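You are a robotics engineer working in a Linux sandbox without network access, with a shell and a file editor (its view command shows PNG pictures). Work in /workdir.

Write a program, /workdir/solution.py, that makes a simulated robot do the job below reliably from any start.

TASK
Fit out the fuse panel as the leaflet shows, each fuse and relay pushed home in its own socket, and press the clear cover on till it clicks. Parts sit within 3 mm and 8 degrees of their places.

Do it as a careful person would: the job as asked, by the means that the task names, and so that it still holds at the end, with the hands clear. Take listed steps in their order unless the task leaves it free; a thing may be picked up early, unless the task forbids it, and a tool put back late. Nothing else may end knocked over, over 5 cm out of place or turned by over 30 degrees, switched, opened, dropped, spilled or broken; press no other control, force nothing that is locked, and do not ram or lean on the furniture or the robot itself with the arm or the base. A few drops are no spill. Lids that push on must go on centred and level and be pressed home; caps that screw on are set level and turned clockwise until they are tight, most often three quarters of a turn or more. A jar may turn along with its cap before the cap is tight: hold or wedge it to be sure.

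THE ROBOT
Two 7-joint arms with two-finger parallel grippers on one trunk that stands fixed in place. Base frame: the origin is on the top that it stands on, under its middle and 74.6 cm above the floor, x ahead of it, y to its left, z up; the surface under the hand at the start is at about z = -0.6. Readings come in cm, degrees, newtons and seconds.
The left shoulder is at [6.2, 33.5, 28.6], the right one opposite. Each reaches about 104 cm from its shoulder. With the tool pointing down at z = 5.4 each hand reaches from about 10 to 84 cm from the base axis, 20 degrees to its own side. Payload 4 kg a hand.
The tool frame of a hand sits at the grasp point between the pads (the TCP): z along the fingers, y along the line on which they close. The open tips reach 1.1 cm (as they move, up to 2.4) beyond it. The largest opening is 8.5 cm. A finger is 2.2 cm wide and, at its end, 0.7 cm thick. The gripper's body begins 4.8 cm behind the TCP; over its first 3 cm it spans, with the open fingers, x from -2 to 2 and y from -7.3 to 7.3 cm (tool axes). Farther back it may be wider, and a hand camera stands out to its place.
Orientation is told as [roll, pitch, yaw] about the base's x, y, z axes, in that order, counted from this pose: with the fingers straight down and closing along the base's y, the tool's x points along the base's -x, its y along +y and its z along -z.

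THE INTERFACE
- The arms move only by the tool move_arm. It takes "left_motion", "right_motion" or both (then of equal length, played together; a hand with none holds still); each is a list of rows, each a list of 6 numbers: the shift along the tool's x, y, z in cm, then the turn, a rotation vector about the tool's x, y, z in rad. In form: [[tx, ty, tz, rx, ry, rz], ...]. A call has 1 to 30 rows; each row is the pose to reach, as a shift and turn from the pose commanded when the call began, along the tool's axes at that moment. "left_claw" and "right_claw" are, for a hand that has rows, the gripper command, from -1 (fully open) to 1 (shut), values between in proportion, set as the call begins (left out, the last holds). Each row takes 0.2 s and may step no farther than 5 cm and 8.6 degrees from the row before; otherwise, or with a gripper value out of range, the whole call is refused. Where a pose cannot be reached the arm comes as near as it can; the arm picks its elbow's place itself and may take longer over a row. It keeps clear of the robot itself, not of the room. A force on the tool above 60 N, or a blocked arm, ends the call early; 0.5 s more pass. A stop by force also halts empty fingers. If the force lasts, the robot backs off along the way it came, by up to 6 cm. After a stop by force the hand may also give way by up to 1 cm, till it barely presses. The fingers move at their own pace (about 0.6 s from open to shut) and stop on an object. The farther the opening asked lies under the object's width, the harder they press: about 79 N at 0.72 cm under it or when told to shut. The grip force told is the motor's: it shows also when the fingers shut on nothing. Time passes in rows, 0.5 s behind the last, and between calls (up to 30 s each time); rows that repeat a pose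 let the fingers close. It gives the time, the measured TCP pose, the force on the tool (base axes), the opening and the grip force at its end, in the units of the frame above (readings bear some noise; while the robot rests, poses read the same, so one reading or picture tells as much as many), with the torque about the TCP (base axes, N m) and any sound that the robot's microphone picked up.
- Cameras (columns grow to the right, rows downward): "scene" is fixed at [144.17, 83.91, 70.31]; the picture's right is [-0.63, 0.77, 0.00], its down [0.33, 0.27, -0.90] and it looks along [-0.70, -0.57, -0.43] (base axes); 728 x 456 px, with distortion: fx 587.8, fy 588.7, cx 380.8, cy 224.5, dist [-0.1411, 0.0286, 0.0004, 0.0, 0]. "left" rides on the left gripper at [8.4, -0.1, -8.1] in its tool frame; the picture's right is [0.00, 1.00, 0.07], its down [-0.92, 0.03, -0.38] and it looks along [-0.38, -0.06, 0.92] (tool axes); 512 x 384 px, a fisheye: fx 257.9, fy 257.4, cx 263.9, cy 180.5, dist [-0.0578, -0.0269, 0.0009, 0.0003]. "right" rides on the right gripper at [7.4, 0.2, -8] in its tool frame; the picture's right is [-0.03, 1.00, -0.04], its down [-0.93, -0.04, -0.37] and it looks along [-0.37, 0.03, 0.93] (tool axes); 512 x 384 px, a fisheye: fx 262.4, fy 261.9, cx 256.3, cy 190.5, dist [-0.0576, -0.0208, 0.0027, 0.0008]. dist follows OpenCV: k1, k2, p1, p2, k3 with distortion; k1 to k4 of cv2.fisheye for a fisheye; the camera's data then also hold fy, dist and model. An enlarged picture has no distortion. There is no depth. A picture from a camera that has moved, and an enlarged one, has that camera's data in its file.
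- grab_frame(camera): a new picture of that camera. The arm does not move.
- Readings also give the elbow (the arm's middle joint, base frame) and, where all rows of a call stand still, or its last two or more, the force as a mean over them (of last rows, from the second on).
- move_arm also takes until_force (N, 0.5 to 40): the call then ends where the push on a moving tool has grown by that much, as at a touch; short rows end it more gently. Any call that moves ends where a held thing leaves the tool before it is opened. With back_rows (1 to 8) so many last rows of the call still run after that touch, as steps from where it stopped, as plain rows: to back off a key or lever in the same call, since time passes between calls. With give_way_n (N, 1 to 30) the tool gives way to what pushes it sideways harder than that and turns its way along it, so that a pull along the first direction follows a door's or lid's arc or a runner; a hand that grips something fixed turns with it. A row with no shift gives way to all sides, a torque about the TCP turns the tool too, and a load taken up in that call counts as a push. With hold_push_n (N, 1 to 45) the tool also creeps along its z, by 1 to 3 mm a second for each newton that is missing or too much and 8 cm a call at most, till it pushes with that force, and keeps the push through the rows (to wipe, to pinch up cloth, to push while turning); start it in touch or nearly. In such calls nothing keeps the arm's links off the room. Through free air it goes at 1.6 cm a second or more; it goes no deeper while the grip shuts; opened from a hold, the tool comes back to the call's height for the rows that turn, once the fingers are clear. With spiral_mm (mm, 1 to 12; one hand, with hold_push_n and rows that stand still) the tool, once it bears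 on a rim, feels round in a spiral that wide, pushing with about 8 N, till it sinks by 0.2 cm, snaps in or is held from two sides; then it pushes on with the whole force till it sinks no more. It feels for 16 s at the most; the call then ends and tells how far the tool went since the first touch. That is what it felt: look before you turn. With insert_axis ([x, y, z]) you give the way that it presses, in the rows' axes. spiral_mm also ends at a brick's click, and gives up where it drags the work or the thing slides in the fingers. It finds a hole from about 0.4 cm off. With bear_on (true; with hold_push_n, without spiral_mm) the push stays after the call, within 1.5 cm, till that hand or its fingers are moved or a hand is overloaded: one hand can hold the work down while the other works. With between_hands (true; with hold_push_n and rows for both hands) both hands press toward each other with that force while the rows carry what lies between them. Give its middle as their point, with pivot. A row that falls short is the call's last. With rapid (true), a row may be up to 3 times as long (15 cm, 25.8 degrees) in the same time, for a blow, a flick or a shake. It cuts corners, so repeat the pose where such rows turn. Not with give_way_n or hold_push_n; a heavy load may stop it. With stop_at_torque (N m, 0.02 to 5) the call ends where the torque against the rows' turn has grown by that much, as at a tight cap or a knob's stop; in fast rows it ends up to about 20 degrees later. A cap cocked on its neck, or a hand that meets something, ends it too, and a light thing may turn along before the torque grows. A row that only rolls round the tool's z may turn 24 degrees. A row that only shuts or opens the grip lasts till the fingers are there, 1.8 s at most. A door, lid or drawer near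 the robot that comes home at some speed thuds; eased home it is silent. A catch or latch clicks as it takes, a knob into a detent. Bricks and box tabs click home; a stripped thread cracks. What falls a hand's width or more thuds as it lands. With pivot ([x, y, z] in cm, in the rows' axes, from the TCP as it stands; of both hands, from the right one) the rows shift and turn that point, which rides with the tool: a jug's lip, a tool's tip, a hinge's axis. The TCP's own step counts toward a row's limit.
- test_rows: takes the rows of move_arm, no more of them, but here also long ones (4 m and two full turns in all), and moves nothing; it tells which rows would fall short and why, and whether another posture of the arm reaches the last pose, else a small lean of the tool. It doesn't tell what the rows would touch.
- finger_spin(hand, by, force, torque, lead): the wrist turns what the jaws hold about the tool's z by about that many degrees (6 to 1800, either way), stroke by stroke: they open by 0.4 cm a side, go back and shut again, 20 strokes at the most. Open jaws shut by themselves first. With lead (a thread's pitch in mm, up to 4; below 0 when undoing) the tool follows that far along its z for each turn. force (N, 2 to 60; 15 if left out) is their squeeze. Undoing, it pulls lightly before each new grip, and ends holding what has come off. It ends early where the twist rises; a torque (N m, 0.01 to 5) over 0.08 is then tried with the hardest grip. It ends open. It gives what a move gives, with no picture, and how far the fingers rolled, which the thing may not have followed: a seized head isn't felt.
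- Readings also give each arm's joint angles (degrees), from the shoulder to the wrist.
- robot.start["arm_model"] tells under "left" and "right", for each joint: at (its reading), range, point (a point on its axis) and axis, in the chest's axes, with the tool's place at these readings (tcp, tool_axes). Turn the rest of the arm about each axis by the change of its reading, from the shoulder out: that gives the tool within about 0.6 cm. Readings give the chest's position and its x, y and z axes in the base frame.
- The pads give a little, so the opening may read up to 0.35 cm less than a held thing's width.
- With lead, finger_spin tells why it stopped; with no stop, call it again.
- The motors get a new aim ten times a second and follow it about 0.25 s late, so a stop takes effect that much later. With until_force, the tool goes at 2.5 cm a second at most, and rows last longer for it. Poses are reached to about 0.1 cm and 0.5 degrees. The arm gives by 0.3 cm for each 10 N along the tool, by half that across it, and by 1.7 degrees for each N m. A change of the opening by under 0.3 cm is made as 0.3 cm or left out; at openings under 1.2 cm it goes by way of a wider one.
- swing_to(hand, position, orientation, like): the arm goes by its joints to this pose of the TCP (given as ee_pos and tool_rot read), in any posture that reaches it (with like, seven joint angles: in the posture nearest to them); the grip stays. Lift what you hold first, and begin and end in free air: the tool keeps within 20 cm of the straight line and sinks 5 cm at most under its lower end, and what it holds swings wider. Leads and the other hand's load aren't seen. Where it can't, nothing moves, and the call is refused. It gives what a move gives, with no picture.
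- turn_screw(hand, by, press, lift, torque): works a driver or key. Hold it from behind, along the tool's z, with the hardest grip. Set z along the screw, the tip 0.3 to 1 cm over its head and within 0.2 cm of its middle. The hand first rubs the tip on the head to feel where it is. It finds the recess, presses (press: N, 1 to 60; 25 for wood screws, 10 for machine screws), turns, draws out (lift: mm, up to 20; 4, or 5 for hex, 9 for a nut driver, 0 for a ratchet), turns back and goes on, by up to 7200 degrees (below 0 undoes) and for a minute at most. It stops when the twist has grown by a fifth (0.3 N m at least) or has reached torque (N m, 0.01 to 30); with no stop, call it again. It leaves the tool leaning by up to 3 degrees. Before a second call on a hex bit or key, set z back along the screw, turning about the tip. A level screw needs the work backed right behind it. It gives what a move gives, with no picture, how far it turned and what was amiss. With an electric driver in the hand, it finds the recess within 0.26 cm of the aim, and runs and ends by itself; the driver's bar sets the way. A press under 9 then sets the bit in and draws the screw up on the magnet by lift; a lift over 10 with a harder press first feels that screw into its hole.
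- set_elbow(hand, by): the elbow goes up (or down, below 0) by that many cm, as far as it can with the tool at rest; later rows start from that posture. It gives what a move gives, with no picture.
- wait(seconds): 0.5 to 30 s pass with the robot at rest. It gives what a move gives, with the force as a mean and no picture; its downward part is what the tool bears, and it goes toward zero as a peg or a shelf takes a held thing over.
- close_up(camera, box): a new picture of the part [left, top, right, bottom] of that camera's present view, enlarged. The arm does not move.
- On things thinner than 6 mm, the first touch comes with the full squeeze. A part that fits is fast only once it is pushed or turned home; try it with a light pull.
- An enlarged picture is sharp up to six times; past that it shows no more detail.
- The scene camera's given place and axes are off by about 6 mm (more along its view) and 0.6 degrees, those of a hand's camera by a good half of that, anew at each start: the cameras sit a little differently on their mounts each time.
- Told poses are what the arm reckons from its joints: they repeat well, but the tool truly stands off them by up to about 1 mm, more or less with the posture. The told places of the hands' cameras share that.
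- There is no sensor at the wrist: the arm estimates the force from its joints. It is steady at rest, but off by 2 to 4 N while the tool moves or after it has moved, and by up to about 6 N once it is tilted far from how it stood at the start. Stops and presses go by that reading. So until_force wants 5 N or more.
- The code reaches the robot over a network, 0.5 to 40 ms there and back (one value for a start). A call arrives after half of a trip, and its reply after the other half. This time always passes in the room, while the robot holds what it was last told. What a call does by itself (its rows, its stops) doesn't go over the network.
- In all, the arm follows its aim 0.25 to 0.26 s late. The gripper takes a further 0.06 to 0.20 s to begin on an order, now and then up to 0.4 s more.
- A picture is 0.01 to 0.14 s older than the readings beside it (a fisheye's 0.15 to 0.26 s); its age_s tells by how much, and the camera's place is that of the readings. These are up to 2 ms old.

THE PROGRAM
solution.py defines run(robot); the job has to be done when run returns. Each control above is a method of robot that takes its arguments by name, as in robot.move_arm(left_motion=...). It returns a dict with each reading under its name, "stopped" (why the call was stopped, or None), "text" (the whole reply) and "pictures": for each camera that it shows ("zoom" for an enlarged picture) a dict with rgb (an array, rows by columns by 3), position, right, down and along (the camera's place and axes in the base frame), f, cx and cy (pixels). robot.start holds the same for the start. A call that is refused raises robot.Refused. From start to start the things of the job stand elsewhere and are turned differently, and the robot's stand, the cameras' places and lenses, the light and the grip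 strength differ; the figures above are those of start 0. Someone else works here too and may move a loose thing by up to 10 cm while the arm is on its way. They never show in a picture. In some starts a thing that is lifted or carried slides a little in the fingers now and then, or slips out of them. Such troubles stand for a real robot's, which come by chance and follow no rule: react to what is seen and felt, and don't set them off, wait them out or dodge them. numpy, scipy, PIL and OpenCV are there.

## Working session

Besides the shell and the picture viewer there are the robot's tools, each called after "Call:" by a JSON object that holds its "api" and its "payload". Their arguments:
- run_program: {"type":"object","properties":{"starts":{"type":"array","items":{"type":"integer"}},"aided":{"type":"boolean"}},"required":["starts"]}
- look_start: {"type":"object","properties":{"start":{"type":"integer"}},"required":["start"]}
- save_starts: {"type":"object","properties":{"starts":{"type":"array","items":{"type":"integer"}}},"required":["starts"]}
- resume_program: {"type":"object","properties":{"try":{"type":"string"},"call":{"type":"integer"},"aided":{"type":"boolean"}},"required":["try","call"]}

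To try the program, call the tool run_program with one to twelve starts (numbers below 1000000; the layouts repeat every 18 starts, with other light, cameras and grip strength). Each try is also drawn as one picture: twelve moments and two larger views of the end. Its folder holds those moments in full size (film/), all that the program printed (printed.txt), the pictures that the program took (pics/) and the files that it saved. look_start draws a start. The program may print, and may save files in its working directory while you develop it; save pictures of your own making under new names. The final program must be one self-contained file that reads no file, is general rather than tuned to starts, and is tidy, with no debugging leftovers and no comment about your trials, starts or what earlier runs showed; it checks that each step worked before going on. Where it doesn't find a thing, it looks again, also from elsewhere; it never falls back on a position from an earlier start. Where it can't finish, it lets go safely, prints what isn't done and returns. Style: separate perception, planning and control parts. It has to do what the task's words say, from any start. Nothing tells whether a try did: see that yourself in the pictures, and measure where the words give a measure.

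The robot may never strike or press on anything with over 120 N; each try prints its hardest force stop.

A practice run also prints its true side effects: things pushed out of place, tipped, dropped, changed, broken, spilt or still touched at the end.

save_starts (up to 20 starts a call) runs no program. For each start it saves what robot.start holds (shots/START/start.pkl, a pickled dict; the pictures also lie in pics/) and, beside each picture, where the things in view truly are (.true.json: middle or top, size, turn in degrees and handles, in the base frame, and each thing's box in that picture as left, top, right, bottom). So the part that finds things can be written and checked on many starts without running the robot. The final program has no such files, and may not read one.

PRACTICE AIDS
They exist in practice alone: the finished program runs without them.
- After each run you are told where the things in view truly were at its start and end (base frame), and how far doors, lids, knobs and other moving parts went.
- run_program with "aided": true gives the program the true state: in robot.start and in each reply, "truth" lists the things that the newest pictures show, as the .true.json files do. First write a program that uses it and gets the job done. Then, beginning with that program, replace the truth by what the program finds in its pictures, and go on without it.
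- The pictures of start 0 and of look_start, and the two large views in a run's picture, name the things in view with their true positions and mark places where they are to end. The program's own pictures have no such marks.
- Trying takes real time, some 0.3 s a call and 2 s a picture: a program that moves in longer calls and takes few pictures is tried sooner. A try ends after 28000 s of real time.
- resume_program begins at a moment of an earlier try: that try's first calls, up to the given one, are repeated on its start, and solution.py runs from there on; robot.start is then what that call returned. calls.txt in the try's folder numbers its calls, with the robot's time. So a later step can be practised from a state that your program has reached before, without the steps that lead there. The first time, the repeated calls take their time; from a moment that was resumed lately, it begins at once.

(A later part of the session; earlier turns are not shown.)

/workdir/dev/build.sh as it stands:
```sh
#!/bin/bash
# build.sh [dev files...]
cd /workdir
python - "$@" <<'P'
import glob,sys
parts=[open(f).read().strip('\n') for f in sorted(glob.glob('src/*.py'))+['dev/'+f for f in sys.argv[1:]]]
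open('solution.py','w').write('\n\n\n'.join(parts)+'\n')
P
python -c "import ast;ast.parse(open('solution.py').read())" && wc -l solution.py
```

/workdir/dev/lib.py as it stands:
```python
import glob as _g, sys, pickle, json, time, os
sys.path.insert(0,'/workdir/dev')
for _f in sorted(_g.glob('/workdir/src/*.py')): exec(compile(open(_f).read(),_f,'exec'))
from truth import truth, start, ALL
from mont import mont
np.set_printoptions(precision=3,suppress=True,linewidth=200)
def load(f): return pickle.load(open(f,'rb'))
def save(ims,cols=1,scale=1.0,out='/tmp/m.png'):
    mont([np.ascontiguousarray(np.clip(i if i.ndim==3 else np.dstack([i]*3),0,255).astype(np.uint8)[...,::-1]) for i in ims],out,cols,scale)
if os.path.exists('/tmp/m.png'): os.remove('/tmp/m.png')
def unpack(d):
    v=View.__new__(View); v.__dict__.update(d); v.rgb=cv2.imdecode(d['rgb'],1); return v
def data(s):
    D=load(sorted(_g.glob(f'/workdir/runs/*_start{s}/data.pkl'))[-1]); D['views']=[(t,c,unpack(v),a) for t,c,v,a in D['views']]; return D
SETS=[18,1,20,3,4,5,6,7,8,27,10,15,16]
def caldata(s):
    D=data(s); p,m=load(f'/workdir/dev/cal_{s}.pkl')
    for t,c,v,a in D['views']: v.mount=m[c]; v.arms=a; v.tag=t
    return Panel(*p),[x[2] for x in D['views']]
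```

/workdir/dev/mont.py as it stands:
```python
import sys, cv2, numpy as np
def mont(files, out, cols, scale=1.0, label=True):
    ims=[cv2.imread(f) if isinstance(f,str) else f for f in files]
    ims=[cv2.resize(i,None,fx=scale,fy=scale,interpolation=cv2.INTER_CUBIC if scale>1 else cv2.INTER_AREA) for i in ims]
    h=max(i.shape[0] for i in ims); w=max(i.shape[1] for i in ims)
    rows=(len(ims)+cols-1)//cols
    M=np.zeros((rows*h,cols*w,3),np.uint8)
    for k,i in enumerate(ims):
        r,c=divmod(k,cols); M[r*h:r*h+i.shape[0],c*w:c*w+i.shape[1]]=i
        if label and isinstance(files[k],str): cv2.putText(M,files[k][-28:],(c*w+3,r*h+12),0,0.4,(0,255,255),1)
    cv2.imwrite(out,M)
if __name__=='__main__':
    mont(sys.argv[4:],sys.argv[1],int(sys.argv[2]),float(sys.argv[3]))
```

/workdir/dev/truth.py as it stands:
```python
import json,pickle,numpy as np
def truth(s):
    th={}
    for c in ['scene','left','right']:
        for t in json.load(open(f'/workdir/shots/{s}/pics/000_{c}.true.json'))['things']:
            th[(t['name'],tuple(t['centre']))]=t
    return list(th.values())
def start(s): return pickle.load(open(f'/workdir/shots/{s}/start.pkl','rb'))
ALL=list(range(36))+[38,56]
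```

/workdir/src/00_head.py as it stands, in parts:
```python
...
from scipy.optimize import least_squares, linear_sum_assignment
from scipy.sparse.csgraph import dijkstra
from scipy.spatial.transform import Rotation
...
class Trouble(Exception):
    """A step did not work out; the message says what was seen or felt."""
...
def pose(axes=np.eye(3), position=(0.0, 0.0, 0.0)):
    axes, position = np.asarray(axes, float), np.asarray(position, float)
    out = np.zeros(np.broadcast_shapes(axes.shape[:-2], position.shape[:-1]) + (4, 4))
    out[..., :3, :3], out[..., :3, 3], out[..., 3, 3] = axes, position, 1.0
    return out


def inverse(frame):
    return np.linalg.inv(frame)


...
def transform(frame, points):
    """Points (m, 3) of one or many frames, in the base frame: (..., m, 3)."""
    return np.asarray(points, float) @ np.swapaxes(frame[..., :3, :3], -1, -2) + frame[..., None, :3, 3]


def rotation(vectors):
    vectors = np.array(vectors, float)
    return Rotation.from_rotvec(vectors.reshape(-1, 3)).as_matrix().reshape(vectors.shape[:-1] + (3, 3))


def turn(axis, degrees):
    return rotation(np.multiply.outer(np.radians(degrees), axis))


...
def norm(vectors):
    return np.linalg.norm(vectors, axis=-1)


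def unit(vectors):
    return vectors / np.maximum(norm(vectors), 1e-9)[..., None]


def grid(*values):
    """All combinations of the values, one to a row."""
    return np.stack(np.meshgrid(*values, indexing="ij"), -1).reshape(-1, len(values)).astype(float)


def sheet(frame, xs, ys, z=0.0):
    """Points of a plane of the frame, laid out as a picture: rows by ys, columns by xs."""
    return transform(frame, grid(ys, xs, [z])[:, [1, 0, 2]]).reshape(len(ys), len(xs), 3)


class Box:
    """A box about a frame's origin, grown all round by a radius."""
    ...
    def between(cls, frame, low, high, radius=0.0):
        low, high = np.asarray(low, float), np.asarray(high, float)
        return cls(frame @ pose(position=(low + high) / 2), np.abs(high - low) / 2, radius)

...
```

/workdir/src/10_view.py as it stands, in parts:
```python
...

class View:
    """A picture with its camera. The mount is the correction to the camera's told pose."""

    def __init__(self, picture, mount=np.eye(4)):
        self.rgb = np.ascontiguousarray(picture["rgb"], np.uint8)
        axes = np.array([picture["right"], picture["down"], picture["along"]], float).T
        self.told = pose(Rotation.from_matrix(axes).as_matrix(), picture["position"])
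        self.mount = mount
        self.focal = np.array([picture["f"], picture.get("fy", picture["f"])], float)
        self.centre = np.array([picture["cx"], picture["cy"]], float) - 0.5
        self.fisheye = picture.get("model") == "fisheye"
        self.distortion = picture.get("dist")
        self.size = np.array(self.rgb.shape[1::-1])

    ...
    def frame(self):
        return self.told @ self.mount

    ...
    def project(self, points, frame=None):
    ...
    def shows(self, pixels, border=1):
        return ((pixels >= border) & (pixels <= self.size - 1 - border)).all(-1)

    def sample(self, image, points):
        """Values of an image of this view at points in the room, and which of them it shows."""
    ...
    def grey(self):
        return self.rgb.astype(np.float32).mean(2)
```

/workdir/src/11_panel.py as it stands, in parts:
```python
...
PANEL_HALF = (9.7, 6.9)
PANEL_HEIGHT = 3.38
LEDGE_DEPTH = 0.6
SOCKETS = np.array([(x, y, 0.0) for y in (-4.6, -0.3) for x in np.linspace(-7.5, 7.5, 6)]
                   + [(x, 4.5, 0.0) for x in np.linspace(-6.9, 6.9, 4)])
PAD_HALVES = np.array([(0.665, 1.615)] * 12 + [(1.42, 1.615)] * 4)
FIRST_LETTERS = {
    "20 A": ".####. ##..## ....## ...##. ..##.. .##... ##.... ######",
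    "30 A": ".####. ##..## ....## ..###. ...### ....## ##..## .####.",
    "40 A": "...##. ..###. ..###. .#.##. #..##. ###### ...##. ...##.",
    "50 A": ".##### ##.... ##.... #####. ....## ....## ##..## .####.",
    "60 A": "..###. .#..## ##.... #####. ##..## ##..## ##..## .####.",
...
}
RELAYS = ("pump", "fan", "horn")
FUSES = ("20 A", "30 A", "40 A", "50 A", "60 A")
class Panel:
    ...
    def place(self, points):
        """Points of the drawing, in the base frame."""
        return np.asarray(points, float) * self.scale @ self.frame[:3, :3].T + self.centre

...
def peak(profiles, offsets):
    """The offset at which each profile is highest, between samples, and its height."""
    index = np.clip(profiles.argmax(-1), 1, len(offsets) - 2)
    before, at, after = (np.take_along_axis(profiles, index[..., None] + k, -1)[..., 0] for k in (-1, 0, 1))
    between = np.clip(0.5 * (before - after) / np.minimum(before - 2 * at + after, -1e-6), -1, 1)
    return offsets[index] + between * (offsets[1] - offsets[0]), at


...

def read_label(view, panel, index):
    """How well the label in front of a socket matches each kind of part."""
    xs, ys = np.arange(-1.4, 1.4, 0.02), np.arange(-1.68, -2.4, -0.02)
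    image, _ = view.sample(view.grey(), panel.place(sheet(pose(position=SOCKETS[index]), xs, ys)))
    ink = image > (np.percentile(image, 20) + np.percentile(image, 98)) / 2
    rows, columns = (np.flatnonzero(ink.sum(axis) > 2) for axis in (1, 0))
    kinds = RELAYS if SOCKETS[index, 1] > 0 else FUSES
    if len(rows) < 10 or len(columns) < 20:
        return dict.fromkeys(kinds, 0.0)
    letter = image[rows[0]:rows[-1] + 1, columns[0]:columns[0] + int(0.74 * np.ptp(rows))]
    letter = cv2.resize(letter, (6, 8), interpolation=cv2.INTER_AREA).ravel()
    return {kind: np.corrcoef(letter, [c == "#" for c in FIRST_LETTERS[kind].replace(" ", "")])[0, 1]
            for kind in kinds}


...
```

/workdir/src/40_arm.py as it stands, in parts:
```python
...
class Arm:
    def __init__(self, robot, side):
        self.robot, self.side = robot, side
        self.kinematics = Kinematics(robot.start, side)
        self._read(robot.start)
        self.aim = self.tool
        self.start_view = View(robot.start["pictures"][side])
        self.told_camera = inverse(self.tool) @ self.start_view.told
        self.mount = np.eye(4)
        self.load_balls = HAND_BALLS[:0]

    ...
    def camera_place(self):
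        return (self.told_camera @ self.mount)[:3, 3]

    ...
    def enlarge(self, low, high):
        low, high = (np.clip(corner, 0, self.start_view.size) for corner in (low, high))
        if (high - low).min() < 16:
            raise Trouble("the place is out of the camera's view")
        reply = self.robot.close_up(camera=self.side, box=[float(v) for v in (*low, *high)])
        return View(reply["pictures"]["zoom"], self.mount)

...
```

```bash
cd /workdir
sed -i 's/^PANEL_HEIGHT = 3.38/PANEL_HEIGHT = 3.41/' src/11_panel.py
cat > dev/t9.py <<'E'
from lib import *
L='50 20 30 60 40 20 30 40 20 50 30 60 pump fan horn fan'.split(); A={}; ims=[]
for s in SETS:
    p,V=caldata(s)
    for v in V:
        if v.tag=='cal':
            for i,l in enumerate(L):
                im=v.sample(v.grey(),p.place(sheet(pose(position=SOCKETS[i]),np.arange(-1.28,1.28,.01),np.arange(-1.68,-2.4,-.01))))[0]
                A.setdefault(l,[]).append((im-np.percentile(im,20))/(np.percentile(im,98)-np.percentile(im,20)))
    if s in (18,1,20,27,15,16):
        P=sheet(p.frame,np.arange(-52,52,.16),np.arange(40,-36,-.16),p.bench-p.centre[2]); S=[]
        for v in V:
            if v.tag=='wide':
                o,m=v.sample(v.rgb,P); o=o.astype(np.float32); o[~m]=np.nan; S.append(o)
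        ims.append(np.nan_to_num(np.nanmedian(S,0)))
for l,a in A.items():
    m=np.median(a,0)[:72]; m=cv2.resize(m,(32,9),interpolation=cv2.INTER_AREA)
    c=np.flatnonzero((m>.5).any(0))[0]
    print(l,round(-1.28+.08*c,2),' '.join(''.join('#' if x>.62 else '+' if x>.35 else '.' for x in r[c:c+6]) for r in m))
save(ims,3)
E
python dev/t9.py 2>&1 | grep -v -i warn
```

```text
  ims.append(np.nan_to_num(np.nanmedian(S,0)))
50 -0.48 +###+. ###++. ###+.+ #####+ +++### ++.### #####+ +###+. ......
20 -0.48 +###+. #####+ +++### ..+##+ .+##++ +##+.. ####++ #####+ ......
30 -0.48 +###+. #####+ +++### ..###+ ..###+ +++### #####+ +###+. ......
60 -0.48 .###+. #####+ ##++++ #####+ ###### ##+### #####+ +###+. ......
40 -0.48 ..+#+. .+###+ .####+ +####+ ###### ###### +++##+ ...++. ......
pump -1.12 +##++. #####+ ##.+## ##+### ####++ ##.... #+.... +..... ......
fan -0.88 +####+ ###+++ ##+... ###+++ #####+ ##+... ##.... ++.... ......
horn -1.12 +...++ #+..## ##.+## ###### ##++## #+..## #+..## +..... ......
```

View /tmp/m.png

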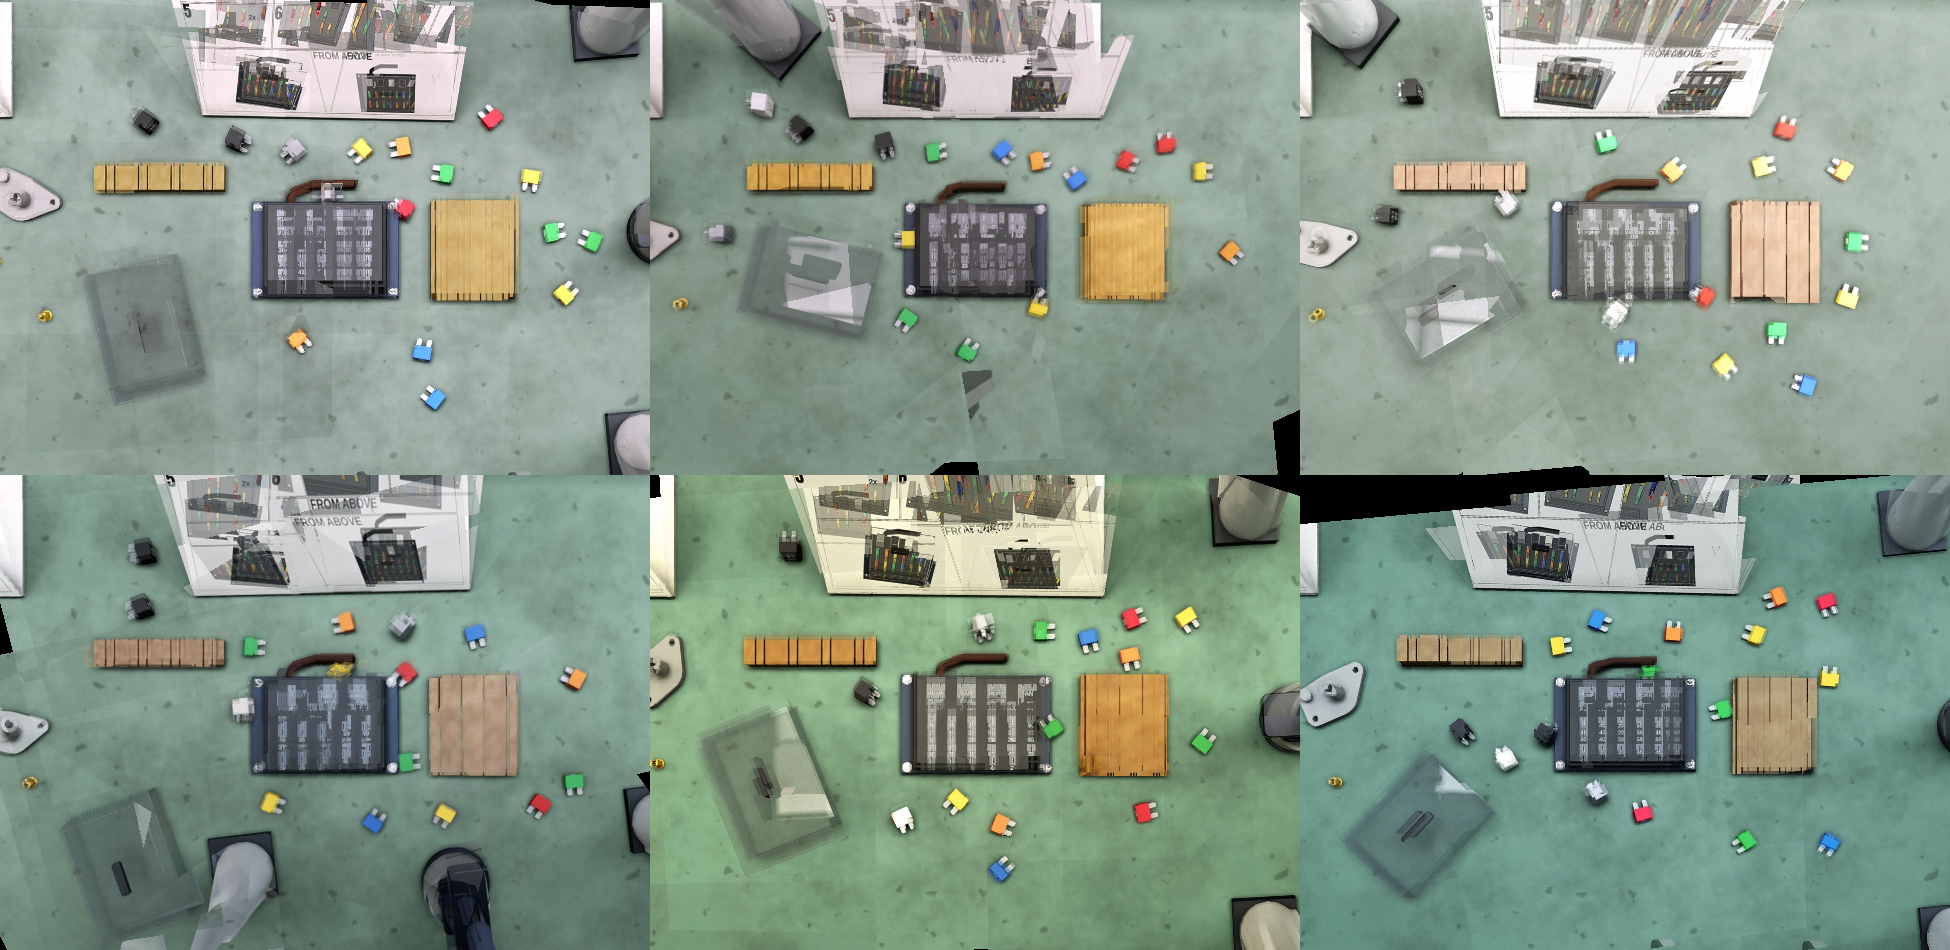

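```bash
cd /workdir
python - <<'E'
s=open('src/11_panel.py').read()
a=s.index('FIRST_LETTERS'); b=s.index('RELAYS =')
s=s[:a]+'''FIRST_LETTERS = {       # where each label begins, and its first letter in squares of 0.08 cm
    "20 A": (-0.48, "+###+. #####+ +++### ..+##+ .+##++ +##+.. ####++ #####+ ......"),
    "30 A": (-0.48, "+###+. #####+ +++### ..###+ ..###+ +++### #####+ +###+. ......"),
    "40 A": (-0.48, "..+#+. .+###+ .####+ +####+ ###### ###### +++##+ ...++. ......"),
    "50 A": (-0.48, "+###+. ###++. ###+.+ #####+ +++### ++.### #####+ +###+. ......"),
    "60 A": (-0.48, ".###+. #####+ ##++++ #####+ ###### ##+### #####+ +###+. ......"),
    "pump": (-1.12, "+##++. #####+ ##.+## ##+### ####++ ##.... #+.... +..... ......"),
    "fan": (-0.88, "+####+ ###+++ ##+... ###+++ #####+ ##+... ##.... ++.... ......"),
    "horn": (-1.12, "+...++ #+..## ##.+## ###### ##++## #+..## #+..## +..... ......"),
}
'''+s[b:]
a=s.index('def read_label(')
s=s[:a]+'''def label_match(view, panel, index, kind):
    """How well the label in front of a socket matches a kind of part."""
    left, letter = FIRST_LETTERS[kind]
    letter = np.array([[".+#".index(c) for c in row] for row in letter.split()], np.float32)
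    letter = cv2.resize(letter, None, fx=4, fy=4)
    points = sheet(pose(position=SOCKETS[index]), left + np.arange(-0.11, 0.6, 0.02), np.arange(-1.57, -2.52, -0.02))
    return cv2.matchTemplate(view.sample(view.grey(), panel.place(points))[0], letter, cv2.TM_CCOEFF_NORMED).max()


def read_labels(sightings, panel):
    """The kind of part that each socket's label asks for."""
    labels = []
    for index, socket in enumerate(SOCKETS):
        views = [view for view, indices, _ in sightings if index in indices]
        if not views:
            raise Trouble("a socket's label is hidden")
        labels.append(max(RELAYS if socket[1] > 0 else FUSES,
                          key=lambda kind: sum(label_match(view, panel, index, kind) for view in views)))
    return labels
'''
open('src/11_panel.py','w').write(s)
E
cat > dev/t10.py <<'E'
from lib import *
L='50 20 30 60 40 20 30 40 20 50 30 60'.split(); L=[l+' A' for l in L]+'pump fan horn fan'.split()
def ch(c): c=np.log(np.asarray(c,float)+10); return np.array([c[0]-c[1],c[2]-c[1],c.max()])
R={}
for s in SETS:
    p,V=caldata(s); C=[v for v in V if v.tag=='cal'][:4]
    mar=[]
    for i,l in enumerate(L):
        sc={k:np.mean([label_match(v,p,i,k) for v in C]) for k in (RELAYS if i>11 else FUSES)}; mar.append(sc.pop(l)-max(sc.values()))
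    pad=np.median([np.median(v.sample(v.rgb,p.place(SOCKETS[12:]))[0],0) for v in C],0)
    be=np.median([np.median(v.sample(v.rgb,p.place(grid(range(-12,13),[-11,-12,-13],[-3.4])))[0],0) for v in C],0)
    bolt=np.median(np.vstack([v.sample(v.rgb,p.place(grid([-11.3,11.3],[-7.1,7.1],[-2.2])))[0] for v in C]),0)
    w=ch(pad); print(s,'label margin %.2f'%min(mar),L[np.argmin(mar)],'pad',pad,'bolt',bolt,'bench',(ch(be)-w).round(2))
    for t in truth(s):
        c=np.array(t['centre']); c[2]=t['foot_top_z'][1]; o=[]
        if t['tilt']!=90: continue
        for v in V:
            if v.tag=='wide' and v.shows(v.project(c),30):
                col=v.sample(v.rgb,c[None])[0][0]; b=np.median(v.sample(v.rgb,c+grid(range(-5,6),range(-5,6),[-1]))[0],0)
                o.append(ch(col)-np.r_[w[:2],ch(b)[2]-ch(be)[2]+w[2]])
        if o: R.setdefault(t['name'],[]).append((s,np.median(o,0)))
for k,r in R.items():
    a=np.array([x for s,x in r]); print(k,*np.percentile(a,[0,10,50,90,100],axis=0).round(2))
E
python dev/t10.py
```

```text
18 label margin 0.02 60 A pad [187.   185.25 206.  ] bolt [254.5 247.5 254.5] bench [-0.11 -0.15 -0.19]
1 label margin 0.04 60 A pad [142.5  139.75 151.  ] bolt [219.5 209.5 221. ] bench [-0.17 -0.19 -0.03]
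20 label margin 0.05 60 A pad [194.75 198.   202.25] bolt [250. 249. 250.] bench [-0.09 -0.1  -0.17]
3 label margin 0.02 60 A pad [168.25 167.   174.25] bolt [252.  250.5 253. ] bench [-0.13 -0.15 -0.23]
4 label margin 0.02 60 A pad [165.75 174.5  173.  ] bolt [247.  251.5 240.5] bench [-0.1  -0.13 -0.14]
5 label margin 0.04 60 A pad [150.   163.75 171.25] bolt [222.  233.5 237. ] bench [-0.15 -0.2  -0.17]
6 label margin 0.06 60 A pad [173.25 166.75 178.25] bolt [255. 247. 252.] bench [-0.12 -0.13 -0.26]
7 label margin 0.04 60 A pad [169.25 187.   194.5 ] bolt [254. 254. 255.] bench [-0.19 -0.23 -0.16]
8 label margin 0.03 60 A pad [144.25 147.25 149.25] bolt [235.5 237.5 232.5] bench [-0.16 -0.19  0.01]
27 label margin 0.02 60 A pad [138.5 153.5 173.5] bolt [234.  237.  244.5] bench [-0.11 -0.22 -0.17]
10 label margin 0.03 60 A pad [164.75 167.   171.25] bolt [244.5 238.  232.5] bench [-0.16 -0.12 -0.02]
15 label margin 0.03 60 A pad [174.75 175.   162.25] bolt [254.5 255.  251. ] bench [-0.22 -0.2  -0.07]
16 label margin 0.02 60 A pad [141.25 153.75 167.5 ] bolt [226.  231.5 235.5] bench [-0.23 -0.16 -0.13]
twenty amp blade fuse [-0.02 -1.19  0.11] [-0.01 -1.17  0.2 ] [ 0.06 -0.81  0.27] [ 0.14 -0.62  0.4 ] [ 0.2  -0.22  0.52]
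thirty amp blade fuse [-1.11 -0.81  0.  ] [-0.94 -0.66  0.04] [-0.72 -0.58  0.14] [-0.59 -0.41  0.25] [-0.49 -0.29  0.34]
sixty amp blade fuse [-0.96  0.18  0.08] [-0.64  0.21  0.13] [-0.52  0.34  0.22] [-0.43  0.5   0.35] [-0.37  0.57  0.43]
forty amp blade fuse [ 0.02 -1.26  0.05] [ 0.16 -0.95  0.13] [ 0.3  -0.67  0.28] [ 0.46 -0.53  0.37] [ 0.5  -0.39  0.5 ]
fifty amp blade fuse [ 0.58 -0.56  0.02] [ 0.9  -0.17  0.14] [ 1.04 -0.02  0.26] [1.29 0.16 0.37] [1.39 0.33 0.41]
pump relay [ 0.   -0.07 -0.  ] [ 0.01 -0.04  0.01] [ 0.03 -0.02  0.2 ] [ 0.03 -0.    0.27] [0.07 0.01 0.41]
fan relay [-0.01 -0.1  -1.01] [ 0.02 -0.07 -0.97] [ 0.03 -0.04 -0.85] [ 0.04 -0.02 -0.75] [ 0.05  0.02 -0.52]
horn relay [-0.01 -0.11  0.17] [-0.   -0.08  0.25] [ 0.04 -0.04  0.35] [0.1  0.   0.49] [0.11 0.07 0.5 ]
```

```bash
cd /workdir
cat > src/12_colour.py <<'E'
# ======================================================================================
# Perception: colours
# ======================================================================================

HUES_DEG = {"20 A": -86, "30 A": -142, "40 A": -64, "50 A": -2, "60 A": 147}


def ramp(values, low, high):
    return np.clip((values - low) / (high - low), 0, 1)


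def tones(rgb):
    """Logarithms of red over green, blue over green, and the brightness."""
    logs = np.log(np.asarray(rgb, np.float32) + 10)
    return np.stack([logs[..., 0] - logs[..., 1], logs[..., 2] - logs[..., 1], logs.max(-1)], -1)


def hue_gap(a_deg, b_deg):
    return np.abs((a_deg - b_deg + 180) % 360 - 180)


class Palette:
    """How one camera shows white and the bench, measured on the pads and beside the panel."""

    def __init__(self, views, panel):
        def measure(points):
            samples = [view.sample(view.rgb, panel.place(points)) for view in views]
            return np.median(tones(np.vstack([rgb[shown] for rgb, shown in samples])), 0)[:2]

        self.white = measure(SOCKETS) + np.float32([0.03, -0.04])
        self.bench = measure(grid(range(-14, 15), (-14, -12, -10, 13, 15), [-PANEL_HEIGHT])) - self.white

    def bench_brightness(self, view):
        tone = tones(view.rgb[::6, ::6]).reshape(-1, 3)
        bench = norm(tone[:, :2] - self.white - self.bench) < 0.4 * norm(self.bench)
        return np.percentile(tone[bench if bench.mean() > 0.03 else slice(None), 2], 60)


class Colours:
    """What the pixels of a view, or of a patch of it, look like."""

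    def __init__(self, view, rgb):
        palette, tone = view.camera.palette, tones(rgb)
        self.chroma = tone[..., :2] - palette.white
        self.light = tone[..., 2] - palette.bench_brightness(view)
        self.strength = norm(self.chroma)
        self.hue = np.degrees(np.arctan2(self.chroma[..., 1], self.chroma[..., 0]))
        bench_strength = norm(palette.bench)
        self.vivid = ramp(self.strength, bench_strength + 0.1, bench_strength + 0.3) * ramp(self.light, -0.9, -0.5)
        neutral = np.maximum(ramp(self.strength, 0.85 * bench_strength, 0.45 * bench_strength), rgb.min(-1) > 235)
        self.pale = neutral * ramp(self.light, -0.25, 0.05)
        self.dark = ramp(self.light, -0.3, -0.55) * ramp(self.strength, 0.45, 0.3)
        along = self.chroma @ unit(palette.bench)
        across = np.sqrt(np.maximum(self.strength ** 2 - along ** 2, 0))
        self.bench = ((along > 0.6 * bench_strength) & (along < bench_strength + 0.2) & (across < 0.1)
                      & (np.abs(self.light + 0.1) < 0.45))

    def body(self, kind):
        if kind in FUSES:
            return self.vivid * ramp(hue_gap(self.hue, HUES_DEG[kind]), 22, 10)
        return self.dark if kind == "fan" else self.pale
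E
cat > src/13_shape.py <<'E'
# ======================================================================================
# Perception: the pose of a thing of known shape, from its edges in one or more views
# ======================================================================================

def spread(low, high, spacing):
    count = max(int(round((high - low) / spacing)), 1)
    return low + (high - low) * (np.arange(count) + 0.5) / count


def box_edges(centre, half, spacing):
    """Samples of a box's edges: point, direction and the normals of the two faces, (n, 4, 3)."""
    edges = []
    for (along, a, b), way_a, way_b in itertools.product(((X, Y, Z), (Y, Z, X), (Z, X, Y)), (1, -1), (1, -1)):
        corner = centre + (way_a * a + way_b * b) * half
        reach = 0.92 * along @ half
        edges += [(corner + along * t, along, way_a * a, way_b * b) for t in spread(-reach, reach, spacing)]
    return np.array(edges)


class Shape:
    """A fuse or relay. Its frame is at the body's middle: x across the flat pins, z away from them."""

    def __init__(self, kind, scale):
        self.is_fuse = kind in FUSES
        if self.is_fuse:
            half, pins, pin_half, pin_length, rounding = (0.44, 1.45, 1.07), grid([0], [-0.815, 0.815]), 0.4, 1.26, 0.06
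        else:
            half, pins, pin_half, pin_length, rounding = (1.2, 1.4, 1.25), grid([-0.7, 0.7], [-0.75, 0.75]), 0.32, 1.1, 0.12
        self.half, self.pins = np.multiply(half, scale), pins * scale
        self.pin_half, self.pin_length, self.rounding = pin_half * scale, pin_length * scale, rounding
        self.tip = -self.half[2] - self.pin_length
        self.radius = 3.0
        self.coarse_edges, self.edges = self._edges(0.5), self._edges(0.2)
        self.faces = np.array([((normal + np.roll(np.abs(normal), 1) * a + np.roll(np.abs(normal), 2) * b) * self.half, normal)
                               for normal in np.vstack([np.eye(3), -np.eye(3)]) for a, b in grid(*[[-0.6, 0.6]] * 2)])
        self.pin_spots = np.array([(x, y, z) for x, y in self.pins for z in spread(self.tip, -self.half[2], 0.4)])

    def _edges(self, spacing):
        edges = list(box_edges(np.zeros(3), self.half - self.rounding, spacing))
        for x, y in self.pins:
            edges += [((x, y + way * self.pin_half, z), Z, 0 * Z, 0 * Z)
                      for way in (1, -1) for z in spread(self.tip + 0.15, -self.half[2] - 0.05, spacing)]
            edges += [((x, y + t, self.tip), Y, 0 * Z, 0 * Z) for t in spread(-0.2, 0.2, spacing)]
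        return np.array(edges)

    def hidden(self, points, eyes):
        """Whether the body stands between points and eyes, all in the shape's frame."""
        rays = eyes - points + 1e-9
        a, b = (-self.half - points) / rays, (self.half - points) / rays
        return np.maximum(np.minimum(a, b).max(-1), 0) < np.maximum(a, b).min(-1)

    def edge_weights(self, edges, eyes):
        """1 for an edge on the outline, less for one between two faces in view, 0 for a hidden one."""
        rays = eyes - edges[:, 0]
        facing = ((rays * edges[:, 2]).sum(-1) > 0).astype(int) + ((rays * edges[:, 3]).sum(-1) > 0)
        weights = np.array([0.0, 1.0, 0.4])[facing]
        pin = ~edges[:, 2].any(1)
        weights[..., pin] = ~self.hidden(edges[pin, 0], eyes)
        return weights

    def boxes(self, frame):
        reach = np.abs(self.pins).max(0) + [0.05, self.pin_half]
        return [Box(frame, self.half), Box.between(frame, (*-reach, self.tip), (*reach, 0))]


def edge_channels(rgb):
    logs = np.log(rgb.astype(np.float32) + 30)
    mean = logs.mean(-1, keepdims=True)
    return 0.6 * mean + 1.6 * (logs - mean)


class Patch:
    """The picture of the surroundings of a point, square to the line of sight, in cells of one size."""

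    def __init__(self, view, centre, cells, cell):
        self.centre, self.cell, self.eye = centre, cell, view.position
        self.distance = norm(centre - self.eye)
        along = unit(centre - self.eye)
        right = unit(np.cross(view.frame[:3, 1], along))
        self.axes = np.stack([right, np.cross(along, right), along], -1)
        steps = np.arange(-3 * cells - 1, 3 * cells + 2) * cell / 3
        rgb, shown = view.sample(view.rgb, sheet(pose(self.axes, centre), steps, steps))
        self.rgb = cv2.resize(rgb, (2 * cells + 1,) * 2, interpolation=cv2.INTER_AREA)
        self.shown = shown[1::3, 1::3]

    def cells(self, offsets):
        local = offsets @ self.axes
        return local[..., :2] / (1 + local[..., 2:] / self.distance) / self.cell

    def edges(self):
        """Edge strength times the cosine and the sine of twice the edge's direction."""
        channels = edge_channels(self.rgb)
        dx, dy = cv2.Scharr(channels, -1, 1, 0) / 16, cv2.Scharr(channels, -1, 0, 1) / 16
        level = cv2.dilate((dx * dx + dy * dy).sum(-1), np.ones((3, 3))) + 0.07 ** 2
        return [1.4 * cv2.GaussianBlur(a.sum(-1) / level * self.shown, (0, 0), 0.7) for a in (dy * dy - dx * dx, -2 * dx * dy)]


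def match_scores(view, shape, kind, axes, centres, cell=0.13):
    """How well the shape explains the view, for each orientation (rows) and place (columns)."""
    middle = centres.mean(0)
    window, reach = int(shape.radius / cell), int(1.15 * norm(centres - middle).max() / cell) + 1
    patch = Patch(view, middle, window + reach, cell)
    colours = Colours(view, patch.rgb)
    layers = np.array(patch.edges() + [colours.body(kind) * patch.shown, colours.pale * patch.shown], np.float32)
    side = layers.shape[1]

    def indices(points, layer):
        cells = np.clip(np.rint(patch.cells(points @ np.swapaxes(axes, 1, 2))), -window, window).astype(int) + side // 2
        return (layer * side + cells[..., 1]) * side + cells[..., 0]

    eyes = ((patch.eye - middle) @ axes)[:, None]
    edges = shape.coarse_edges
    along = edges[:, 1] @ np.swapaxes(axes, 1, 2) @ patch.axes[:, :2]
    angle = 2 * np.arctan2(along[..., 1], along[..., 0])
    seen = shape.edge_weights(edges, eyes)
    on_edges = seen * norm(along)
    areas = shape.half.prod() / np.abs(shape.faces[:, 1] @ shape.half)
    on_body = 1.2 * areas * np.maximum((unit(eyes - shape.faces[:, 0]) * shape.faces[:, 1]).sum(-1), 0)
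    on_pins = ~shape.hidden(shape.pin_spots, eyes) * (0.15 + 0.85 * np.abs(unit(eyes)[..., 0]))
    weights = np.hstack([on_edges * np.cos(angle), on_edges * np.sin(angle), on_body, on_pins]).astype(np.float32)
    places = np.hstack([indices(points, layer) for layer, points in
                        enumerate((edges[:, 0], edges[:, 0], shape.faces[:, 0], shape.pin_spots))])
    used, columns = np.unique(places.ravel(), return_inverse=True)
    templates = csr_matrix((weights.ravel(), columns, np.arange(len(axes) + 1) * weights.shape[1]))
    templates.eliminate_zeros()
    shifts = np.clip(np.rint(patch.cells(centres - middle)), -reach, reach).astype(int) @ [1, side]
    shifts, which = np.unique(shifts, return_inverse=True)
    full = (on_edges * seen).sum(1) + on_body.sum(1) + on_pins.sum(1) + 8
    return (templates @ layers.ravel()[used[:, None] + shifts] / np.float32(full[:, None]))[:, which]


def best_matches(views, shape, kind, axes, centres, count):
    """The best few clearly different poses among all these orientations at all these places."""
    scores = sum(match_scores(view, shape, kind, axes, centres) for view in views) / len(views)
    places, best = scores.argmax(1), scores.max(1)
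    matches = []
    while len(matches) < count and best.max() > -1:
        index = best.argmax()
        matches.append((best[index], pose(axes[index], centres[places[index]])))
        alike = np.einsum("nij,ij->nj", axes, axes[index])
        best[(np.abs(alike[:, 0]) > 0.9) & (alike[:, 2] > 0.9)] = -1
    return matches


def edge_misses(view, channels, shape, frame, reach):
    """For the edge samples in view: their places, normals, how far off the picture has them, and their weights."""
    edges = shape.edges
    weights = shape.edge_weights(edges, transform(inverse(frame), [view.position]))
    points, rays = transform(frame, edges[:, 0]), transform(frame, edges[:, 0]) - view.position
    normals = np.cross(edges[:, 1] @ frame[:3, :3].T, unit(rays))
    lengths, normals = norm(normals), unit(normals)
    outward = (unit(edges[:, 2] + edges[:, 3]) @ frame[:3, :3].T * normals).sum(1)
    points = points + normals * shape.rounding * np.where(weights == 1, np.sign(outward), outward)[:, None]
    keep = (weights > 0) & (lengths > 0.25)
    points, normals = points[keep], normals[keep]
    grain = max(norm(rays).mean() / view.focal[0], 0.03)
    offsets = np.arange(-reach - 2 * grain, reach + 2.01 * grain, grain / 2)
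    profiles, shown = view.sample(channels, points[:, None] + normals[:, None] * offsets[:, None])
    slopes = 5 * norm(ndimage.gaussian_filter1d(profiles, 1.3, axis=1, order=1, mode="nearest"))
    crests = slopes == ndimage.maximum_filter1d(slopes, 3, axis=1)
    merit = crests * slopes / (slopes + 0.15) * np.exp(-0.7 * (offsets / (reach + grain)) ** 2)
    near = np.abs(np.arange(len(offsets)) - merit.argmax(1)[:, None]) <= 1
    misses, contrast = peak(slopes * near, offsets)
    return points, normals, misses, weights[keep] ** 2 * lengths[keep], ramp(contrast, 0.02, 0.08) * shown.all(1), grain


def refine(views, shape, frame, freedom, axes=np.eye(3), reaches=(0.3, 0.2, 0.12, 0.08, 0.08)):
    """Moves a pose onto the edges in the views; returns it and the share of its edges that are there.

    The freedom tells how far it may be off along and about the given axes, in cm and degrees.
    """
    channels = [edge_channels(view.rgb) for view in views]
    stiffness = np.kron(np.eye(2), axes.T) / np.r_[freedom[:3], np.radians(freedom[3:])][:, None]
    moved = np.zeros(6)
    for reach in reaches:
        rows, wanted, shares = [stiffness], [-stiffness @ moved], []
        for view, image in zip(views, channels):
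            points, normals, misses, weights, found, grain = edge_misses(view, image, shape, frame, reach)
            trust = np.sqrt(weights * found / (1 + (misses / (0.4 * reach)) ** 2)) / grain
            rows.append(np.hstack([normals, np.cross(points - frame[:3, 3], normals)]) * trust[:, None])
            wanted.append(misses * trust)
            shares.append((weights * found * ramp(np.abs(misses), 0.06 + 0.6 * grain, 0.02 + 0.3 * grain)).sum() / weights.sum())
        step = np.linalg.lstsq(np.vstack(rows), np.concatenate(wanted), rcond=None)[0]
        frame = pose(rotation(step[3:]) @ frame[:3, :3], frame[:3, 3] + step[:3])
        moved += step
    return frame, np.mean(shares)


def best_fit(views, shape, kind, frames, freedom, axes=np.eye(3)):
    """Refines each pose and returns the best one's quality, from 0 to about 1, and the pose."""
    fits = []
    for frame in frames:
        frame, share = refine(views, shape, frame, freedom, axes)
        (match, _), = best_matches(views, shape, kind, frame[None, :3, :3], frame[None, :3, 3], 1)
        fits.append(((share + match) / 2, frame))
    return max(fits, key=lambda fit: fit[0])


LYING_FREEDOM = (1, 1, 0.004, 0.1, 0.1, 20)
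FULL_FREEDOM = (1, 1, 0.5, 20, 20, 20)


def all_orientations(step_deg=13):
    """Evenly spread orientations, without the half turn about z that leaves a part the same."""
    count = int(41253 / step_deg ** 2)
    tilts = turn(Z, 137.508 * np.arange(count)) @ turn(Y, np.degrees(np.arccos(np.linspace(1, -1, count))))
    return (tilts[:, None] @ turn(Z, spread(0, 180, step_deg))).reshape(-1, 3, 3)


def fit_lying(views, shape, kind, spot, bench, reach=1.0):
    """The best pose of a part that lies on one of its sides on the bench near a spot."""
    steps, frames = np.arange(-reach, reach + 0.01, 0.125), []
    for up, lying in enumerate([turn(Y, -90), turn(X, 90)][:1 if shape.is_fuse else 2]):
        centres = grid(spot[0] + steps, spot[1] + steps, [bench + shape.half[up]])
        frames += [frame for _, frame in best_matches(views, shape, kind, turn(Z, np.arange(0, 360, 6)) @ lying, centres, 2)]
    return best_fit(views, shape, kind, frames, LYING_FREEDOM)


def fit_anyhow(views, shape, kind, spot, reach=1.1):
    """The best pose of a part that may stand or lean in any way near a spot."""
    offsets = grid(*[np.arange(-reach, reach + 0.01, 0.2)] * 3)
    centres = spot + offsets[norm(offsets) < 1.15 * reach]
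    matches = best_matches(views, shape, kind, all_orientations(), centres, 8)
    return best_fit(views, shape, kind, [frame for _, frame in matches], FULL_FREEDOM)
E
python - <<'E'
s=open('src/10_view.py').read()
s=s.replace('''class View:
    """A picture with its camera. The mount is the correction to the camera's told pose."""

    def __init__(self, picture, mount=np.eye(4)):''','''class Camera:
    """What calibration finds out about a camera: the correction to its told pose, and its colours."""

    def __init__(self):
        self.mount = np.eye(4)
        self.palette = None


class View:
    """A picture with the data of its camera."""

    def __init__(self, picture, camera=None):''').replace("self.mount = mount","self.camera = camera or Camera()").replace("self.told @ self.mount","self.told @ self.camera.mount")
open('src/10_view.py','w').write(s)
s=open('src/40_arm.py').read()
s=s.replace("self.mount = np.eye(4)","self.camera = Camera()").replace('["zoom"], self.mount)','["zoom"], self.camera)').replace("@ self.mount","@ self.camera.mount")
open('src/40_arm.py','w').write(s)
s=open('src/00_head.py').read()
s=s.replace("from scipy.sparse.csgraph","from scipy.sparse import csr_matrix\nfrom scipy.sparse.csgraph")
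open('src/00_head.py','w').write(s)
s=open('dev/lib.py').read()
s=s[:s.index('def caldata')]+'''def caldata(s):
    D=data(s); p,m=load(f'/workdir/dev/cal_{s}.pkl'); p=Panel(*p); C={c:Camera() for c in m}
    for t,c,v,a in D['views']: v.camera=C[c]; C[c].mount=m[c]; v.arms=a; v.tag=t
    for c in C: C[c].palette=Palette([x[2] for x in D['views'] if x[0]=='cal' and x[1]==c],p)
    return p,[x[2] for x in D['views']]
KIND=dict(twenty='20 A',thirty='30 A',forty='40 A',fifty='50 A',sixty='60 A',pump='pump',fan='fan',horn='horn')
def kind_of(t): return KIND[t['name'].split()[0]]
def draw(v,shape,F,c=None,r=3.5,n=160):
    c=F[:3,3] if c is None else c
    P=Patch(v,c,n//2,r/(n//2)); im=P.rgb.copy(); w=shape.edge_weights(shape.edges,transform(inverse(F),[v.position]))
    for u in P.cells(transform(F,shape.edges[w>0,0])-c)+n//2: cv2.circle(im,(int(u[0]+.5),int(u[1]+.5)),0,(255,0,255),1)
    return im
def versus(shape,F,t):
    c=transform(F,[[0,0,-shape.pin_length/2]])[0]; tilt=np.degrees(np.arccos(np.clip(F[2,2],-1,1)))
    return c-t['centre'],tilt-t['tilt']
'''
open('dev/lib.py','w').write(s)
E
cat > dev/t11.py <<'E'
from lib import *
ims=[]; Q=[]; t0=time.time()
for s in SETS:
    p,V=caldata(s); E=[]
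    for t in truth(s):
        c=np.array(t['centre']); k=kind_of(t); sh=Shape(k,p.scale)
        W=[v for v in V if v.tag=='wide' and v.shows(v.project(c),20)]
        W=[v for v in W if Colours(v,Patch(v,c,2,.2).rgb).body(k).mean()>.2 and Colours(v,Patch(v,c,8,.5).rgb).bench.mean()>.1]
        W=sorted(W,key=lambda v:norm(v.position-c))[:3]
        if not W: print(s,k,'unseen'); continue
        q,F=fit_lying(W,sh,k,c,p.bench); flat=t['tilt']==90 and t['foot_top_z'][0]<p.bench+.25; q0=q
        if not flat: q,F=fit_anyhow(W,sh,k,c)
        d,dt=versus(sh,F,t)
        if flat: E.append(d); Q.append((q,k))
        if not flat or norm(d)>.22 or q<.7:
            print(s,k,len(W),'flat' if flat else 'odd',round(q0,2),round(q,2),d.round(2),round(dt)); ims+=[draw(v,sh,F,c) for v in (W*2)[:2]]
    print(s,np.median(E,0),np.std(E,0))
for k in RELAYS+FUSES: print(k,np.percentile([q for q,kk in Q if kk==k],[0,10,50,100]))
print(time.time()-t0); save(ims,12)
E
python dev/t11.py
```

```text
18 50 A 3 odd 0.6 0.74 [-0.05 -0.05 -0.1 ] 1
18 pump 3 flat 0.69 0.69 [ 0.03 -0.02  0.  ] 0
18 horn 2 odd 0.43 0.63 [-0.   -0.3   0.06] 11
18 fan 3 flat 0.67 0.67 [0.05 0.03 0.  ] 0
18 [ 0.02   0.018 -0.03 ] [0.029 0.035 0.013]
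1 20 A 3 odd 0.61 0.74 [0.   0.01 0.11] -4
1 20 A 3 odd 0.59 0.79 [-0.01  0.1   0.13] 5
1 pump 3 flat 0.64 0.64 [0.   0.01 0.03] 0
1 fan 3 flat 0.65 0.65 [0.06 0.02 0.03] 0
1 fan 3 flat 0.69 0.69 [ 0.07 -0.04  0.03] 0
1 [0.033 0.015 0.027] [0.037 0.046 0.002]
20 40 A 2 flat 0.63 0.63 [-0.11 -0.07  0.08] 0
20 50 A 3 odd 0.45 0.67 [-0.11 -0.14  0.11] 0
20 pump 3 flat 0.66 0.66 [-0.05 -0.08  0.02] 0
20 horn 3 odd 0.44 0.65 [-0.11 -0.07  0.15] -1
20 [-0.077 -0.089  0.084] [0.032 0.047 0.024]
3 30 A 3 odd 0.66 0.71 [ 0.09  0.02 -0.33] -3
3 pump 3 flat 0.69 0.69 [-0.03  0.17 -0.04] 0
3 fan 3 flat 0.67 0.67 [ 0.04  0.2  -0.04] 0
3 fan 3 flat 0.69 0.69 [ 0.06  0.17 -0.04] 0
3 [ 0.013  0.118 -0.07 ] [0.036 0.034 0.013]
4 pump 3 flat 0.6 0.6 [ 0.01 -0.05  0.08] 0
4 fan 3 flat 0.7 0.7 [0.05 0.02 0.08] 0
4 fan 3 flat 0.68 0.68 [ 0.04 -0.06  0.08] 0
4 [ 0.    -0.051  0.031] [0.028 0.038 0.023]
5 50 A 3 flat 0.69 0.69 [-0.04 -0.08 -0.01] 0
5 30 A 3 flat 0.68 0.68 [ 0.04 -0.19 -0.51] 0
5 60 A 3 odd 0.51 0.73 [-0.05 -0.23  0.29] -11
5 pump 3 flat 0.67 0.67 [-0.06 -0.19  0.01] 0
5 fan 3 flat 0.61 0.61 [ 0.09 -0.1   0.01] 0
5 horn 3 flat 0.68 0.68 [ 0.07 -0.06  0.01] 0
5 fan 3 flat 0.66 0.66 [ 0.14 -0.16  0.01] 0
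5 [ 0.015 -0.093 -0.012] [0.054 0.058 0.127]
6 30 A 3 flat 0.69 0.69 [ 0.05 -0.06 -0.01] 0
6 20 A 3 odd 0.6 0.73 [-0.01 -0.03  0.29] -1
6 40 A 3 flat 0.67 0.67 [ 0.05 -0.07 -0.01] 0
6 pump 3 flat 0.57 0.57 [-0.05 -0.06 -0.  ] 0
6 fan 3 flat 0.63 0.63 [ 0.02 -0.02 -0.  ] 0
6 fan 3 flat 0.69 0.69 [ 0.12  0.   -0.  ] 0
6 [-0.002 -0.044 -0.015] [0.046 0.042 0.005]
7 40 A 3 odd 0.72 0.74 [-0.03  0.04 -0.03] -1
7 pump 3 flat 0.69 0.69 [-0.03  0.05 -0.02] 0
7 fan 3 flat 0.66 0.66 [-0.    0.06 -0.02] 0
7 horn 2 flat 0.68 0.68 [-0.01  0.04 -0.02] 0
7 fan 3 flat 0.66 0.66 [-0.01  0.06 -0.02] 0
7 [-0.009  0.025 -0.033] [0.024 0.036 0.005]
8 50 A unseen
8 60 A 3 flat 0.63 0.63 [ 0.03  0.   -0.02] 0
8 30 A 3 flat 0.7 0.7 [ 0.   -0.08 -0.42] 0
8 50 A unseen
8 60 A 3 flat 0.66 0.66 [ 0.06  0.06 -0.02] 0
8 pump 3 flat 0.69 0.69 [ 0.02 -0.   -0.01] 0
8 horn 3 flat 0.65 0.65 [ 0.08 -0.04 -0.01] 0
8 [ 0.022 -0.03  -0.016] [0.031 0.061 0.103]
27 20 A 3 odd 0.3 0.72 [ 0.12 -0.01  0.08] 3
27 50 A 3 odd 0.71 0.76 [ 0.11  0.01 -0.06] -1
27 pump 3 flat 0.66 0.66 [ 0.09 -0.03 -0.01] 0
27 fan 2 flat 0.72 0.72 [ 0.27  0.01 -0.01] 0
27 horn 3 flat 0.56 0.56 [ 0.13  0.41 -0.41] 0
27 fan 2 flat 0.7 0.7 [ 0.22 -0.02 -0.01] 0
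27 [ 0.089 -0.02  -0.048] [0.081 0.126 0.097]
10 50 A 3 flat 0.75 0.75 [-0.15 -0.18  0.07] 0
10 30 A 3 flat 0.85 0.85 [-0.21  0.08  0.07] 0
10 40 A 3 flat 0.62 0.62 [-0.16 -0.22  0.07] 0
10 30 A 2 flat 0.74 0.74 [-0.23  0.05  0.07] 0
10 pump 2 flat 0.66 0.66 [-0.02  0.03  0.1 ] 0
10 fan 2 flat 0.69 0.69 [-0.06  0.01  0.1 ] 0
10 horn 3 flat 0.65 0.65 [-0.19  0.02  0.1 ] 0
10 fan 3 odd 0.61 0.66 [-0.31  0.13  0.18] -11
10 [-0.145 -0.017  0.072] [0.058 0.085 0.013]
15 30 A 3 odd 0.72 0.82 [-0.03 -0.07 -0.13] -4
15 20 A 3 odd 0.36 0.77 [-0.04  0.12 -0.03] 5
15 pump 3 flat 0.6 0.6 [-0.04 -0.08 -0.02] 0
15 fan 3 flat 0.69 0.69 [ 0.   -0.14 -0.02] 0
15 [-0.    -0.081  0.032] [0.023 0.045 0.025]
16 60 A 2 flat 0.69 0.69 [0.1  0.06 0.07] 0
16 30 A 3 odd 0.41 0.57 [0.18 0.04 0.25] -21
16 30 A 3 flat 0.7 0.7 [0.05 0.   0.07] 0
16 pump 3 flat 0.69 0.69 [0.07 0.05 0.08] 0
16 fan 3 odd 0.54 0.64 [ 0.31  0.6  -0.31] -84
16 horn 3 flat 0.68 0.68 [0.12 0.09 0.08] 0
16 fan 3 flat 0.62 0.62 [0.17 0.05 0.08] 0
16 [0.12  0.015 0.072] [0.039 0.039 0.002]
pump [0.574 0.603 0.664 0.694]
fan [0.608 0.64  0.689 0.772]
horn [0.559 0.649 0.685 0.757]
20 A [0.704 0.741 0.781 0.847]
30 A [0.677 0.706 0.774 0.852]
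40 A [0.619 0.682 0.771 0.839]
50 A [0.692 0.712 0.759 0.823]
60 A [0.625 0.696 0.747 0.805]
36.808737993240356
```

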